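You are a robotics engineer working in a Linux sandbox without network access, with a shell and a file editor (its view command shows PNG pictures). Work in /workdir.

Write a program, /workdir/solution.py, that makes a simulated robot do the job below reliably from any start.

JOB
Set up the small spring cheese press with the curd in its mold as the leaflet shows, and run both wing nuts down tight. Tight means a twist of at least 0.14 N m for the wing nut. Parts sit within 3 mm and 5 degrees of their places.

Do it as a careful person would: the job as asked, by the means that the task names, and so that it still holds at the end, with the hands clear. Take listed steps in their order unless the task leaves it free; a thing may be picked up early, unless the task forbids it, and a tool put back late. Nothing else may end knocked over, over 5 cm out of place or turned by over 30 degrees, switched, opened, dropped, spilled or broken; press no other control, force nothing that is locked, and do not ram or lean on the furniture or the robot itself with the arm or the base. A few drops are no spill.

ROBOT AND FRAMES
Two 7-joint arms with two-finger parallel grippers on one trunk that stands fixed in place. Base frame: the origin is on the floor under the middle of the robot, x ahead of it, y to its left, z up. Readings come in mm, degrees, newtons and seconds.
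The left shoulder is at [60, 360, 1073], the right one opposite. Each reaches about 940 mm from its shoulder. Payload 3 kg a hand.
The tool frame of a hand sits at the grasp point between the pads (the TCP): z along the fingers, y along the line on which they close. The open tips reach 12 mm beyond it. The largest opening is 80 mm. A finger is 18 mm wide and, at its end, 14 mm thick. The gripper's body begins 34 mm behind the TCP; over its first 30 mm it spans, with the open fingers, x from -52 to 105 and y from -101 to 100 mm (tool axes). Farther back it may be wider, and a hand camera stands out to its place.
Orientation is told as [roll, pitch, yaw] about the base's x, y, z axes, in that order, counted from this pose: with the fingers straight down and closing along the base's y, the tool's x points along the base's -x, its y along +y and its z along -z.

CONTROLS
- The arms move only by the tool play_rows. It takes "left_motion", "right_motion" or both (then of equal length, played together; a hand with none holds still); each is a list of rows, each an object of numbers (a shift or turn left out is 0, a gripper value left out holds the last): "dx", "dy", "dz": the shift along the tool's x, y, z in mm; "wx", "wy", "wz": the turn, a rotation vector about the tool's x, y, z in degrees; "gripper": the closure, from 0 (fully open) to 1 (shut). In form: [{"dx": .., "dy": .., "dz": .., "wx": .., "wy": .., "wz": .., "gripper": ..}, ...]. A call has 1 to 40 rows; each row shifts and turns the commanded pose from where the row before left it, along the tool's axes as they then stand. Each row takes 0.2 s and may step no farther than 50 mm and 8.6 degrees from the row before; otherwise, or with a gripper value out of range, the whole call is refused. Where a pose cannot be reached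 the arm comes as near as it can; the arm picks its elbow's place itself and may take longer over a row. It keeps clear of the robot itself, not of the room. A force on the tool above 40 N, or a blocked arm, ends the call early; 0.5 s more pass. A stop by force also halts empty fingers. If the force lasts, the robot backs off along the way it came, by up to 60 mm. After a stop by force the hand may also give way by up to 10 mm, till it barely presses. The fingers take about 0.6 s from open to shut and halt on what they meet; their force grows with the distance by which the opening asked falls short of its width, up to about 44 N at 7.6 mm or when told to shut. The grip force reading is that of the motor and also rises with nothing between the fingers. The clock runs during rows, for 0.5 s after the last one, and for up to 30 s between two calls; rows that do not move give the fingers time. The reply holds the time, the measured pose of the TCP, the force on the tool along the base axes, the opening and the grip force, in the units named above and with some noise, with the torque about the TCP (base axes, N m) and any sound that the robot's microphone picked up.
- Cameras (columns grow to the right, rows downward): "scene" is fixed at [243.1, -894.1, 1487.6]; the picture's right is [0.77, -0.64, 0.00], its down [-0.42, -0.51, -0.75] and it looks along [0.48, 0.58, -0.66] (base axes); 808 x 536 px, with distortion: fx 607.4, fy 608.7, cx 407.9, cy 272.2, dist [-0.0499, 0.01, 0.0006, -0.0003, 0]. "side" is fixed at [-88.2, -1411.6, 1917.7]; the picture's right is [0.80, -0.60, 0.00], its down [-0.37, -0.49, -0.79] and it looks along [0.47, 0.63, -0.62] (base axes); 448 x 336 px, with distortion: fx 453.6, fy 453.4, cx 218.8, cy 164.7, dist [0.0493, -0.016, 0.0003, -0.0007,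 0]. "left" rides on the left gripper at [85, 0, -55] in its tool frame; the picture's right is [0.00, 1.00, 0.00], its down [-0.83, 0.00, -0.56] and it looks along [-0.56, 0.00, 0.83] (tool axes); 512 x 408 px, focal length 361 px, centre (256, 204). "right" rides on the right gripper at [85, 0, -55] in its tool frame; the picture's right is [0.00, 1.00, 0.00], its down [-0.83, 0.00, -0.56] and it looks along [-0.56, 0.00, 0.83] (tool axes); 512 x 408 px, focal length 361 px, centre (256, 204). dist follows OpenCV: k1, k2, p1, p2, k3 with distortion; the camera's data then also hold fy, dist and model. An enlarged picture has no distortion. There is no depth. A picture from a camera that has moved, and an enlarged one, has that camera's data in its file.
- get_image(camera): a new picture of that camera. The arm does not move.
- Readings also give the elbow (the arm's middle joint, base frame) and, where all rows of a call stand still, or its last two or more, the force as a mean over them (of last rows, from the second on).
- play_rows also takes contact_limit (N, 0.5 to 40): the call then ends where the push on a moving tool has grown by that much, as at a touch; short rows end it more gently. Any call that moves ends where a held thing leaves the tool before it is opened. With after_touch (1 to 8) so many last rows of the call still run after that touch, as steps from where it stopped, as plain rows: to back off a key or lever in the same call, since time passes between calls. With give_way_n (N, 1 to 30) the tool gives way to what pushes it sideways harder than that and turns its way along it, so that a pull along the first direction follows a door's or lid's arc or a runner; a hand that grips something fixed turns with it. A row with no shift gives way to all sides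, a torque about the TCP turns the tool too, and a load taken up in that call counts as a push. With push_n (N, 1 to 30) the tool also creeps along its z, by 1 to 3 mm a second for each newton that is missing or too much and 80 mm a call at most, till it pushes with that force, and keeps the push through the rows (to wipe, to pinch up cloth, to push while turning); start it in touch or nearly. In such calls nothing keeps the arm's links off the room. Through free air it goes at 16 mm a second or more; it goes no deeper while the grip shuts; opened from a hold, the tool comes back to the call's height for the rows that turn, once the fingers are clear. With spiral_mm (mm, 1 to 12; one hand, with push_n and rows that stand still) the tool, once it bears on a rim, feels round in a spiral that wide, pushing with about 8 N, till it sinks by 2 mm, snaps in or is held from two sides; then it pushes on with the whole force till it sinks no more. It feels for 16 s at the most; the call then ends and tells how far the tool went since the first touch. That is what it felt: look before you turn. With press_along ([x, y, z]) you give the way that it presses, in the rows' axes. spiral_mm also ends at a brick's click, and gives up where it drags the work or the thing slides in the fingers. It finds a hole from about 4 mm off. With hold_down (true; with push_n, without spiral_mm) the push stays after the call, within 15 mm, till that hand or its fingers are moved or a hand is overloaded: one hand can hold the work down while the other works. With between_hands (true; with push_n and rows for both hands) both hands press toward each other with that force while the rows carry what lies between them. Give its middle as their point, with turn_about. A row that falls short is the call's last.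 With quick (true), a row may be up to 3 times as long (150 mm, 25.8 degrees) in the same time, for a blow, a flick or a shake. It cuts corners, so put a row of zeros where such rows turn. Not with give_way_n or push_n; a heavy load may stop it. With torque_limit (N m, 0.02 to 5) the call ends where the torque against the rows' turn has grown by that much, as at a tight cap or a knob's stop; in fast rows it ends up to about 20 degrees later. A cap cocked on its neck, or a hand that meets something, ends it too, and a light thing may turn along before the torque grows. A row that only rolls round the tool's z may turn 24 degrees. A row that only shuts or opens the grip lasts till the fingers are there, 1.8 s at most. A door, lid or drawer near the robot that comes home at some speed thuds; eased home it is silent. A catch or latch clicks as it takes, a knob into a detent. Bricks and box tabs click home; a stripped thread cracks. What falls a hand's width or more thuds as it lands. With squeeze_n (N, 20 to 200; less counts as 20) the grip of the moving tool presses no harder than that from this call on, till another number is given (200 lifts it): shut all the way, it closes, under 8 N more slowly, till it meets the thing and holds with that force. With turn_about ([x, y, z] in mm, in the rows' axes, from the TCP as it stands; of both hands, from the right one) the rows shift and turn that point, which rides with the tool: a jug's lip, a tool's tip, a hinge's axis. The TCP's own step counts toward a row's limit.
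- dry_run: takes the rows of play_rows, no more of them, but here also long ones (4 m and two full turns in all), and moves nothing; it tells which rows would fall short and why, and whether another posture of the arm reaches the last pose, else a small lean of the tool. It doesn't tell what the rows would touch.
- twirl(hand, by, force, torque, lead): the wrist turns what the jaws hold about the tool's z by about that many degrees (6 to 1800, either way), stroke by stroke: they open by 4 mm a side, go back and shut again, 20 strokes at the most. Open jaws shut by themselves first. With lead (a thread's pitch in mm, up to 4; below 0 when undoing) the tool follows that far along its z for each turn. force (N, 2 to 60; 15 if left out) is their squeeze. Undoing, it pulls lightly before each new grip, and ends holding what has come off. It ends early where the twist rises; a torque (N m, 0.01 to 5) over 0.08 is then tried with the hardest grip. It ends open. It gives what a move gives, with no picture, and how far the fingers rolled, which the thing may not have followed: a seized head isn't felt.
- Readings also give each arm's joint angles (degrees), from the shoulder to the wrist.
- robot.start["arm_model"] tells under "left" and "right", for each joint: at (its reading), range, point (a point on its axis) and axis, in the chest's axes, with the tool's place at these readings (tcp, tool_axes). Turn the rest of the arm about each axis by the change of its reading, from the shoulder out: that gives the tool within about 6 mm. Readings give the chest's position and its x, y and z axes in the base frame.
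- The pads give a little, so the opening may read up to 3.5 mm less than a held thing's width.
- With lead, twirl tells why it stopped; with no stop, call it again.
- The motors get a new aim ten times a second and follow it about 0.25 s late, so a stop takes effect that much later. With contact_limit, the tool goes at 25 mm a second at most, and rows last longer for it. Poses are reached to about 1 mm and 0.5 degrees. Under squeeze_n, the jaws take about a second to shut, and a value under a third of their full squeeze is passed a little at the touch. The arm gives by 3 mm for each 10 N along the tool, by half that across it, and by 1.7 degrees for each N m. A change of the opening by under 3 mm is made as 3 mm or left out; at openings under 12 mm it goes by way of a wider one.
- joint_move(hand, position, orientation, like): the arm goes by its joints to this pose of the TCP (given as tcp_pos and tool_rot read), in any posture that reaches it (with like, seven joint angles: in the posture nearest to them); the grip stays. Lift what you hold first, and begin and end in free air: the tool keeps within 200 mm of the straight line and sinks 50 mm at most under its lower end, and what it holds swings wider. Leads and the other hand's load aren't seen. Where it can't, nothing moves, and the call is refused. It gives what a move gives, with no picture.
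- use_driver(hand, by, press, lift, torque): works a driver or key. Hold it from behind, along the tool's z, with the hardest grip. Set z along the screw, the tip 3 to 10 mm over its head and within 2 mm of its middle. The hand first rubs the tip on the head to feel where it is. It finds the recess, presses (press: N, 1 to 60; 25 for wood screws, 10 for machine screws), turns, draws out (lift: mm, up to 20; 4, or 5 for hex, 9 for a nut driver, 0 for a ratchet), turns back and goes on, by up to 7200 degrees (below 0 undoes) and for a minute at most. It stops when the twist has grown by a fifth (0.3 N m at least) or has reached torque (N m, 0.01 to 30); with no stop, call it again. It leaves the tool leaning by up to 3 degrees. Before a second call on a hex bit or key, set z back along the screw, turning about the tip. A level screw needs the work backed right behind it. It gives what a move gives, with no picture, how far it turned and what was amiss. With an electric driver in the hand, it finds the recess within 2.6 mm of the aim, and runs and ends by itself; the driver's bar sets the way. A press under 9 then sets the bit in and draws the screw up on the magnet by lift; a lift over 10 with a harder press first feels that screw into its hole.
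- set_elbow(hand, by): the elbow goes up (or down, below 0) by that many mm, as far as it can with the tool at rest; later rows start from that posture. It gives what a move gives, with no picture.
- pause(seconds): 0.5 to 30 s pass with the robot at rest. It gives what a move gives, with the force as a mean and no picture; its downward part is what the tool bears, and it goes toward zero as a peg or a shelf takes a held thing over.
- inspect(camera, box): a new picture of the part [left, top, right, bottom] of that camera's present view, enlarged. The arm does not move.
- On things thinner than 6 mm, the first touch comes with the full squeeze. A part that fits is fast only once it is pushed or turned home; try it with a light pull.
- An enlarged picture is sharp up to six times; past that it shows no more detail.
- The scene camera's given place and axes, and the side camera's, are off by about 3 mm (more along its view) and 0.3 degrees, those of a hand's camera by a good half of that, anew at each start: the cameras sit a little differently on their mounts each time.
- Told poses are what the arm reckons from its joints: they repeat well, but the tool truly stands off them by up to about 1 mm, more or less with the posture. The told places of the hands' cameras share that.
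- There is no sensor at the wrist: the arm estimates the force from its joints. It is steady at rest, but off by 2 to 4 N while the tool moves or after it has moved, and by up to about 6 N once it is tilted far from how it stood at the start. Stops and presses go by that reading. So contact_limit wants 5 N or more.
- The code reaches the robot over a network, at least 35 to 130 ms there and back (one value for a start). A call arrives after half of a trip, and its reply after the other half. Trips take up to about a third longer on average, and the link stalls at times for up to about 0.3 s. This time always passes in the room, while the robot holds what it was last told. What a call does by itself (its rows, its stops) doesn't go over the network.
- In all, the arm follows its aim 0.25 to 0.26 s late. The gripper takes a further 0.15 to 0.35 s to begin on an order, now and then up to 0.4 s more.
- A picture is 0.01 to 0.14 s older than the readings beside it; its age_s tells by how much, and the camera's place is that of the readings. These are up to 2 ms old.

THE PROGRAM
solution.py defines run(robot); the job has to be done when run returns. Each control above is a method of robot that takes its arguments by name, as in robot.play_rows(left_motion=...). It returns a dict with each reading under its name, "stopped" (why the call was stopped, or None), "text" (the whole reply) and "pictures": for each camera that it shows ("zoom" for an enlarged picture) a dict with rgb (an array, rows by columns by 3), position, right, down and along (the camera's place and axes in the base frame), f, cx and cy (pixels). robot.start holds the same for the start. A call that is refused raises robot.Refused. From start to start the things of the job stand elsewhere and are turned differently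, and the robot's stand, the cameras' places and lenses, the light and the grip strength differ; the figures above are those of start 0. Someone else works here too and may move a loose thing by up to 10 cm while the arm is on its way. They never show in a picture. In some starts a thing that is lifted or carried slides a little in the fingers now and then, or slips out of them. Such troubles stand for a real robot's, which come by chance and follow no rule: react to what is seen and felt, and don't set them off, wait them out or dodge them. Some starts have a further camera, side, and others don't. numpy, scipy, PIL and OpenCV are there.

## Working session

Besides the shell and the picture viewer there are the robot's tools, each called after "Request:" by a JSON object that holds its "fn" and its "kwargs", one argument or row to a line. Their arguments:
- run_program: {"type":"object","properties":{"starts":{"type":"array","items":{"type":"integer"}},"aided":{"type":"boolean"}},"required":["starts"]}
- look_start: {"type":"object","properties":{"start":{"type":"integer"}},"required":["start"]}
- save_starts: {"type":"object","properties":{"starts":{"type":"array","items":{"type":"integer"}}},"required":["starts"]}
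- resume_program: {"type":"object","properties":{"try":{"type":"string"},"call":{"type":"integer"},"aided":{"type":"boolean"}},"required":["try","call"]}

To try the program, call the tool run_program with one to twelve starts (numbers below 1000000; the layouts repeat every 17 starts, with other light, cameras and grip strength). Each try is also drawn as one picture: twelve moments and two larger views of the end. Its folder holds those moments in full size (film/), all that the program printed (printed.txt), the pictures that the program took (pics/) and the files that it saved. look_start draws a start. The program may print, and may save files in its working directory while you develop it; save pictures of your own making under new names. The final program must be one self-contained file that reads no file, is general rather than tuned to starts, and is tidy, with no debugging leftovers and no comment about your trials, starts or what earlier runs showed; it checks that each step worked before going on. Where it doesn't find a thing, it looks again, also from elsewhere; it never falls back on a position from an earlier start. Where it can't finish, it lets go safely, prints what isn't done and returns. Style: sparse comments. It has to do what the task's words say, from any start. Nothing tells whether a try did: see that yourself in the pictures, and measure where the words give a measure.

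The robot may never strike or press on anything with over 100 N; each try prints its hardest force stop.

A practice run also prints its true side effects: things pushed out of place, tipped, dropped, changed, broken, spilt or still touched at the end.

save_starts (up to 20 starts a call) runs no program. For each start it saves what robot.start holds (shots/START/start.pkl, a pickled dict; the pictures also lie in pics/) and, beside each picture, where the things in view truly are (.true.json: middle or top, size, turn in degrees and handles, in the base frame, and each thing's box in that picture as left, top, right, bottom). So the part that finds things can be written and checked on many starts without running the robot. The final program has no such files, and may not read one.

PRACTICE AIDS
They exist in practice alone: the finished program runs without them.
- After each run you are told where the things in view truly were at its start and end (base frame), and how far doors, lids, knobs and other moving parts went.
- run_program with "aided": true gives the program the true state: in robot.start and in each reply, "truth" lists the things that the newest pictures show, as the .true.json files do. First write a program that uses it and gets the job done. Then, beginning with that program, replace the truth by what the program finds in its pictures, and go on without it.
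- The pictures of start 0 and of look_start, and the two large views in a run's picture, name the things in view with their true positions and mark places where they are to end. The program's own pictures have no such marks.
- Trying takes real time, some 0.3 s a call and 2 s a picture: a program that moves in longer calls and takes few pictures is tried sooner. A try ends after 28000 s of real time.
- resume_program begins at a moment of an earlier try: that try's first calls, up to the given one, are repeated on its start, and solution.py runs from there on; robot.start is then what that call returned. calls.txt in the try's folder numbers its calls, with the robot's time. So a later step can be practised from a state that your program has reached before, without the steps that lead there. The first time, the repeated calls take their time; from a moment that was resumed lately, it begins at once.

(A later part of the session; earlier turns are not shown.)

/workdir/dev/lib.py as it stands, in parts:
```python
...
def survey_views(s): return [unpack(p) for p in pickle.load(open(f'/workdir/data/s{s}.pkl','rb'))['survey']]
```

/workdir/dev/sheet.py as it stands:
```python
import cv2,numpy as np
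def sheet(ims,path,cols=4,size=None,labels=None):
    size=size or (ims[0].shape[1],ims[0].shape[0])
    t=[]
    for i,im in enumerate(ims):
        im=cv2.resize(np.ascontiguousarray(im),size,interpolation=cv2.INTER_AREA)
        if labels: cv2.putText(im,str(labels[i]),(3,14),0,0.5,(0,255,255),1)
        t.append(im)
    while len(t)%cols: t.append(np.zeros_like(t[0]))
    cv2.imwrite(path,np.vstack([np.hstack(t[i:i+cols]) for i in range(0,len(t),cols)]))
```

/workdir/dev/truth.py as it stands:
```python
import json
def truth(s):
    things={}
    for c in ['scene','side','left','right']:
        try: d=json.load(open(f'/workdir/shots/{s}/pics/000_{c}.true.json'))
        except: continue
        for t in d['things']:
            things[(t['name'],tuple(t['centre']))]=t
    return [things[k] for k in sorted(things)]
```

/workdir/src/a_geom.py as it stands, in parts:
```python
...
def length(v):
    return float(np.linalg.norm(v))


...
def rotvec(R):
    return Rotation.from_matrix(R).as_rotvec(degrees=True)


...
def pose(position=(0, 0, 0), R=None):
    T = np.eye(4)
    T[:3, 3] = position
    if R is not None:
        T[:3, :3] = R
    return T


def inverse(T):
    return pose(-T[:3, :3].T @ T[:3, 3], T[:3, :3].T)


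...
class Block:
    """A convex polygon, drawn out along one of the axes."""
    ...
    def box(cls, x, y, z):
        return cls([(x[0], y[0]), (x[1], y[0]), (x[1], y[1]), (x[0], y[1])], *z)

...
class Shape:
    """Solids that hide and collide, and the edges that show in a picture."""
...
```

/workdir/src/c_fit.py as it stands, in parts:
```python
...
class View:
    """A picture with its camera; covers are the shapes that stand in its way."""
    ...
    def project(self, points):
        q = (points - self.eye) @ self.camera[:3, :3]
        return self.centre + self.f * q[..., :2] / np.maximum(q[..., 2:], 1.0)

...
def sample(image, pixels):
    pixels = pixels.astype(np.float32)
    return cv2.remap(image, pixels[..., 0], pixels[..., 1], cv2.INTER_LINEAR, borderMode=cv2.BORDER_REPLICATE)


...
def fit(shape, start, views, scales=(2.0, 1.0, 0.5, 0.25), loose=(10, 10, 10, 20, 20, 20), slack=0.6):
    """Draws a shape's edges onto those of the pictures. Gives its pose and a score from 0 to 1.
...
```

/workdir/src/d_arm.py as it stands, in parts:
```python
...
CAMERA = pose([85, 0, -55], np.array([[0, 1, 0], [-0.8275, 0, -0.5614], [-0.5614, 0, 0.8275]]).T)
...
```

View /workdir/dev/v.png

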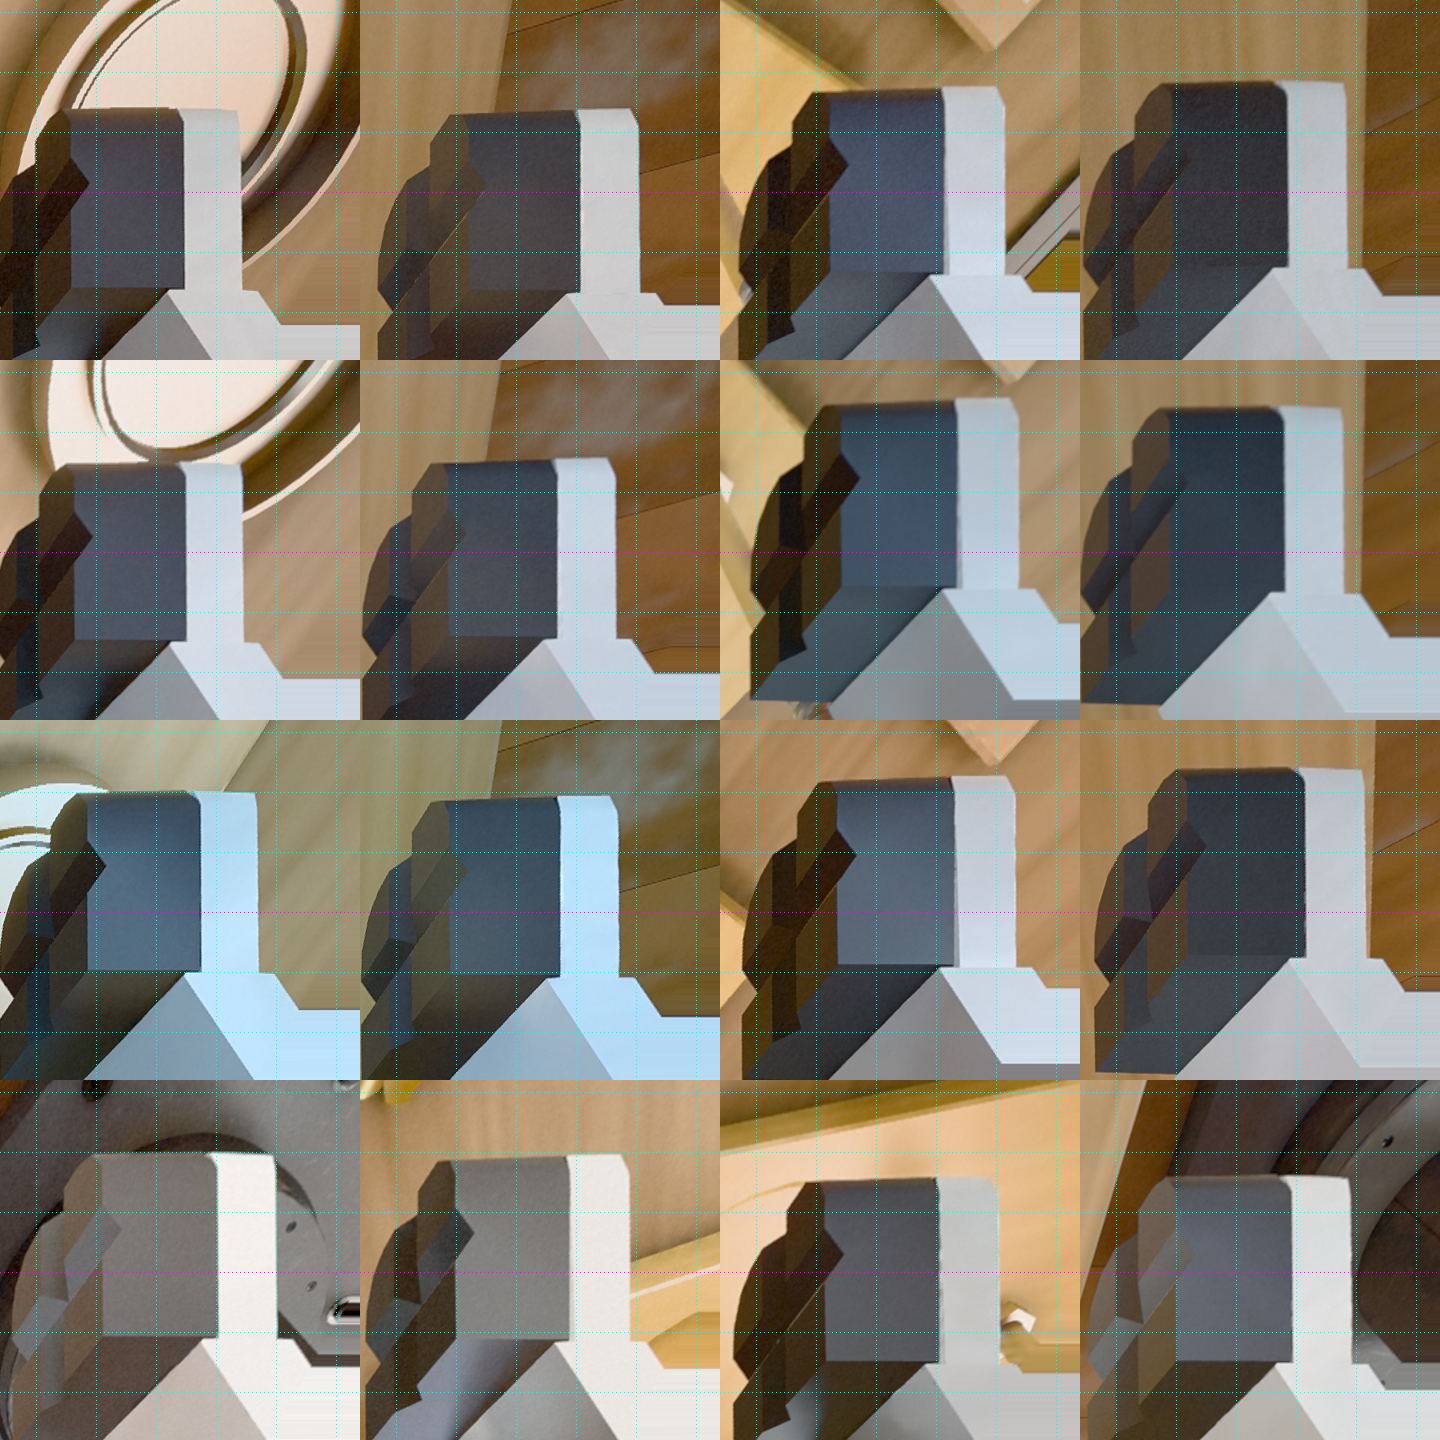

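```bash
cd /workdir; cat > dev/t3.py <<'E'
import sys; sys.path.insert(0,'/workdir/dev')
from lib import *
np.set_printoptions(precision=2,suppress=True)
def marks(w,P):
    y1,y2,z1,z2,y3=P
    lines=[]
    for s in(-1,1):
        q=lambda y,z:(9,s*(w/2+y),z)
        lines+=[(q(y1,z2+1),q(y1,z1-1.5)),(q(y2,z2+1),q(y2,z1-1.5)),(q(2,z1),q(y2-1,z1)),(q(1,z2),q(y1,z2)),(q(y2,z2),q(y3,z2))]
    return Shape([Block.box((-9,9),(-1,1),(-1,1))],lines=lines,step=0.7)
def cal(views,w,P):
    sh=marks(w,P); L=(4,4,4,.01,.01,.01)
    tries=[fit(sh,pose(CAMERA[:3,:3]@np.array([a,b,0])),views,(1.0,0.6),L,1e-3) for a in(-3,0,3) for b in(-3,0,3)]
    T=max(tries,key=lambda t:t[1])[0]
    T,s=fit(sh,T,views,(0.4,0.25,0.2),L,1e-3)
    return -T[:3,3],s
def intool(p): return View(p['rgb'],inverse(p['tool'])@p['camera'],p['f'],p['centre'])
P=(9.5,14.2,9.0,-6.3,15.8)
if __name__=='__main__':
  A=[]
  for s in range(17):
    d=pickle.load(open(f'data/s{s}.pkl','rb'))
    for k,side in enumerate(('left','right')):
        z=cal([intool(p) for p in d['fingers'][2*k:2*k+2]],80.1,P)
        sv=[p for p in d['survey'] if p['side']==side]
        o=[cal([intool(p)],80.1,P) for p in sv[:4]]
        print(s,side,z[0],'%.2f'%z[1],np.array([x[0]-z[0] for x in o]).ravel(),'%.2f'%min(x[1] for x in o)); A.append(z[0])
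  print(np.mean(A,0),np.std(A,0))
E
python3 dev/t3.py
```

```text
0 left [ 0.98 -1.56  1.21] 0.80 [-0.59 -0.11 -0.61 -0.12 -0.11 -0.58 -0.31 -0.14 -0.84 -0.07 -0.11 -0.64] 0.66
0 right [-0.86  0.72  0.57] 0.66 [ 0.28 -0.85  0.47  0.03 -0.28  0.5   0.08 -0.04  0.62  0.43 -0.04  0.74] 0.52
1 left [ 1.75  0.49 -4.33] 0.72 [-1.79 -1.25  0.77  0.47  0.06  0.01  0.42 -0.29 -0.4   0.23 -0.72 -0.47] 0.50
1 right [ 1.53  0.3  -0.36] 0.82 [ 1.16 -0.67 -0.51 -0.22  0.13 -0.07  0.18  0.26 -0.83  0.38 -0.11 -0.33] 0.65
2 left [ 1.69 -0.23 -1.26] 0.78 [-0.58  1.09 -0.84 -0.56  0.72 -0.32 -0.65  0.36 -0.74 -0.66  0.09 -0.95] 0.62
2 right [-1.86 -0.82  0.94] 0.85 [ 0.27  0.17  0.46 -0.21 -0.09  0.06 -0.36  0.23  0.39  0.22  0.29  0.76] 0.62
3 left [ 2.3  -0.51 -0.49] 0.73 [-0.49  0.03 -0.68  0.02 -0.33 -0.23 -0.53 -0.43 -0.25 -0.68 -0.09 -0.09] 0.55
3 right [-1.47  1.41 -2.36] 0.64 [ 1.78 -0.97  0.69  0.78 -0.19  0.5   1.95 -0.68  0.59  1.82 -0.99  0.86] 0.47
4 left [ 0.29 -1.82 -1.54] 0.75 [-0.34  0.02 -0.56 -0.96 -0.23 -0.5  -0.04  0.07 -0.65 -0.51 -0.62 -0.47] 0.58
4 right [-0.99 -0.05 -1.52] 0.74 [ 0.69 -0.47  0.15  0.19 -0.14  0.1   0.4  -0.3   0.42  0.57  0.17  0.36] 0.58
5 left [0.97 1.   0.45] 0.81 [-0.36 -0.03 -0.74 -0.46 -0.23 -0.4  -0.37 -0.17 -0.54 -0.66 -0.46 -1.21] 0.58
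5 right [1.14 1.21 0.87] 0.46 [-3.23 -1.54  1.86 -0.13 -0.17  0.05 -3.16 -2.04  2.49 -0.11 -5.    0.55] 0.47
6 left [ 2.24  2.28 -2.64] 0.83 [ 1.68  0.2   0.21  0.09 -0.02  0.16 -3.39 -2.52  3.36  0.08  0.18  0.31] 0.53
6 right [ 0.4  -0.44  2.18] 0.76 [ 1.09 -0.33  0.74 -0.59 -0.39 -0.35 -0.13 -0.82  0.35 -0.15 -1.03 -0.74] 0.58
7 left [-0.25 -0.41  0.13] 0.80 [-0.17 -1.1  -0.07  0.07  0.08  0.01  0.05  0.21 -0.21 -0.07  0.24  0.45] 0.58
7 right [-0.09  0.14 -3.35] 0.82 [ 0.99 -0.31 -0.53  0.28 -0.38  0.13  0.21 -0.16 -0.63  0.25 -0.87  0.47] 0.50
8 left [ 1.15  0.   -1.96] 0.79 [-0.23 -0.51 -0.66 -0.51 -0.02 -0.52 -0.59 -0.28 -0.32 -1.04  0.1  -0.39] 0.70
8 right [-2.53  0.39 -0.22] 0.66 [ 0.57 -0.11 -0.08  0.35 -0.11  0.11  0.16 -0.09 -0.02  0.01  0.23 -0.13] 0.65
9 left [ 1.48 -1.89 -1.33] 0.83 [ 0.13  0.97 -0.9   0.38  0.15 -0.14  0.31  0.79 -0.26  0.98  0.14 -0.91] 0.74
9 right [ 1.35 -2.58 -1.93] 0.52 [-0.08 -1.81  1.97 -0.32  0.19  0.32  2.27  0.78 -0.63 -0.63 -1.11  2.11] 0.47
10 left [-0.26  0.61  0.48] 0.66 [ 0.85 -0.36 -1.12  0.09 -0.18  0.61 -0.03 -0.17 -0.44  0.14  0.11 -0.21] 0.61
10 right [ 0.92 -0.17 -4.59] 0.78 [-1.29 -2.94  3.17 -0.07  0.05 -0.13 -3.39 -2.5   2.86  0.13  0.23 -0.36] 0.52
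11 left [-0.52  0.3  -0.48] 0.79 [ 2.14 -0.15 -0.6  -0.28  0.17  0.01  0.6   0.3  -0.56  0.96 -0.13  0.31] 0.58
11 right [-0.77  0.3   1.61] 0.83 [-0.56 -0.89  0.23 -0.23  0.08 -0.02  0.07  0.05  0.15 -0.13  0.16  0.17] 0.62
12 left [1.42 0.95 1.03] 0.86 [ 0.    0.27 -0.38  0.16  0.02  0.03 -0.1  -0.34 -0.08 -0.49  0.21  0.64] 0.70
12 right [0.26 0.8  0.88] 0.74 [-0.25 -0.03  0.4   0.04  0.14 -0.03  0.14  0.46  0.05 -0.08  0.54 -0.19] 0.49
13 left [-0.43 -0.23 -0.21] 0.70 [ 0.01  0.87 -1.04  0.62  0.16 -0.53  0.7   0.38 -0.52  0.36  0.86 -0.44] 0.49
13 right [-2.61 -1.19  1.03] 0.80 [ 0.98 -0.45  0.28 -0.32 -0.28 -0.12 -0.59 -0.45  0.18 -0.23 -0.51  0.09] 0.52
14 left [ 0.9  -0.23 -2.07] 0.71 [ 0.46 -0.47 -0.12  0.05  0.29  0.04 -0.19 -0.74  0.39 -0.56 -0.51  0.19] 0.49
14 right [-0.3  -0.96  1.14] 0.74 [ 0.42  1.08 -0.76  0.39  0.33 -0.55  0.42  0.71 -1.04 -0.76  0.47 -0.31] 0.54
15 left [0.99 0.03 0.48] 0.63 [ 0.3  -0.43 -0.63  0.87 -0.16 -0.38 -0.59 -0.51 -0.19 -0.39 -0.37 -0.26] 0.44
15 right [-1.27  2.95  0.58] 0.79 [ 1.32 -0.99  0.43  0.1  -0.23  0.17  0.12 -0.8   0.82  0.12 -1.05  0.61] 0.74
16 left [ 0.45  2.34 -2.66] 0.76 [-0.35 -0.15 -0.14 -0.08  0.09 -0.65  0.2  -0.32  0.17 -0.34 -0.17 -0.33] 0.55
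16 right [-0.69  0.41  0.37] 0.67 [-0.02 -1.39 -0.28 -0.43 -0.61 -0.61 -0.97 -0.77 -0.39 -1.41 -0.8  -0.31] 0.55
[ 0.22  0.1  -0.57] [1.27 1.17 1.68]
```

```bash
cd /workdir; cat >> dev/t3.py <<'E'
E
python3 - <<'E'
import sys; sys.path.insert(0,'/workdir/dev')
from t3 import *
D=[]
for s in range(17):
    d=pickle.load(open(f'data/s{s}.pkl','rb'))
    for p in d['survey']:
        E=inverse(p['tool'])@p['camera']; D.append(np.r_[E[:3,3],rotvec(CAMERA[:3,:3].T@E[:3,:3])])
D=np.array(D); print(D.mean(0),D.std(0)); print(D[:6])
def intool(p): return View(p['rgb'],CAMERA,p['f'],p['centre'])
A=[]
for s in range(17):
    d=pickle.load(open(f'data/s{s}.pkl','rb'))
    for k,side in enumerate(('left','right')):
        z=cal([intool(p) for p in d['fingers'][2*k:2*k+2]],80.1,P)
        sv=[p for p in d['survey'] if p['side']==side]
        o=[cal([intool(p)],80.1,P) for p in sv[:3]]
        if s<9: print(s,side,z[0],'%.2f'%z[1],np.array([x[0]-z[0] for x in o]).ravel(),'%.2f'%min(x[1] for x in o))
        A.append(z[0])
print(np.mean(A,0),np.std(A,0))
E
```

```text
[ 84.97   0.08 -54.88  -0.04  -0.02   0.  ] [0.61 0.44 0.54 0.07 0.07 0.09]
[[ 85.01   0.51 -54.48  -0.01  -0.01   0.  ]
 [ 84.62   0.33 -54.65   0.02   0.11   0.01]
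 [ 84.72   0.39 -54.38   0.05   0.04  -0.07]
 [ 84.43   0.32 -54.51   0.04   0.05  -0.09]
 [ 84.81   0.59 -54.41  -0.01   0.1   -0.05]
 [ 84.1    0.17 -54.15  -0.15   0.13   0.  ]]
0 left [ 0.39 -1.18  1.09] 0.80 [ 0.   -0.    0.02  0.09  0.01 -0.05  0.08  0.03 -0.06] 0.65
0 right [-0.14  0.51  0.98] 0.77 [-0.15 -0.22  0.08  0.02 -0.01  0.02  0.16 -0.06 -0.15] 0.53
1 left [ 1.65  0.74 -4.11] 0.78 [-1.82 -1.21  1.48  0.13  0.1  -0.09 -0.23 -0.2   0.17] 0.48
1 right [ 2.44 -0.15 -0.41] 0.82 [-0.02 -0.02  0.04 -0.02  0.05 -0.04 -0.02  0.05 -0.09] 0.65
2 left [ 1.02  0.34 -1.25] 0.81 [ 0.03  0.01  0.03  0.1   0.06 -0.    0.09  0.01 -0.03] 0.66
2 right [-1.3  -1.28  1.19] 0.85 [-0.04 -0.07 -0.06 -0.07 -0.    0.06 -0.11 -0.01 -0.01] 0.60
3 left [ 1.49 -0.06 -0.33] 0.79 [ 0.05  0.01 -0.06  0.28  0.09 -0.13 -0.23 -0.19  0.14] 0.55
3 right [ 0.47  0.46 -1.42] 0.74 [ 0.41  0.01 -0.37  0.16  0.14 -0.    0.43  0.01 -0.32] 0.48
4 left [-0.19 -2.25 -1.43] 0.80 [ 0.19  0.12 -0.08 -0.2  -0.14  0.14  0.26  0.1  -0.15] 0.59
4 right [ 0.17 -0.67 -1.65] 0.85 [-0.   -0.14 -0.02 -0.02 -0.01 -0.04 -0.19  0.02  0.07] 0.63
5 left [0.28 0.42 0.31] 0.81 [ 0.02  0.02 -0.02 -0.17 -0.12  0.1   0.01 -0.01 -0.01] 0.63
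5 right [1.09 0.74 0.52] 0.49 [ 0.04 -4.96  0.21  0.02  0.02 -0.02  0.04 -4.94  0.18] 0.50
6 left [ 2.12  2.06 -2.56] 0.79 [-2.56 -1.77  1.8   0.04  0.03  0.01 -3.6   2.21  3.14] 0.51
6 right [ 0.82 -0.98  1.98] 0.82 [-0.21 -0.18  0.07 -0.17 -0.18  0.08 -0.39 -0.03  0.25] 0.59
7 left [-0.99 -0.25  0.45] 0.85 [ 0.16  0.11 -0.15  0.08  0.06 -0.1   0.12  0.06 -0.13] 0.65
7 right [ 0.75  0.3  -3.93] 0.84 [-0.19 -0.12  0.07 -0.01  0.02  0.   -0.03  0.02 -0.02] 0.61
8 left [-0.53  0.16 -2.03] 0.84 [ 0.04  0.04 -0.04  0.01  0.02 -0.02 -0.03 -0.02 -0.  ] 0.68
8 right [-1.75  0.61 -0.68] 0.83 [-0.03 -0.01  0.04  0.01  0.07  0.   -0.02  0.04 -0.  ] 0.65
[ 0.25  0.08 -0.52] [1.15 1.06 1.66]
```

```bash
cd /workdir; python3 - <<'E'
import sys; sys.path.insert(0,'/workdir/dev')
from lib import *
ims=[]
for s,c in ((3,(760,-465)),(11,(760,-415))):
  vs=survey_views(s)
  for e in ((670,-470),(850,-470)):
    v=min(vs,key=lambda v:length(v.eye[:2]-e))
    Y,X=np.meshgrid(np.arange(110,-110,-.25),np.arange(40,-100,-.25))
    P=np.stack([X+c[0],Y+c[1],X*0+767],-1)
    im=sample(v.rgb,v.project(P))[...,::-1].copy()
    for y in range(-100,101,20): im[::4,(110-y)*4]=(255,255,0) if y else (255,0,255)
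    for x in range(-80,41,20): im[(40-x)*4,::4]=(255,255,0) if x else (255,0,255)
    ims.append(im)
sheet(ims,'dev/v.png',2)
E
```

```text
(no output)
```

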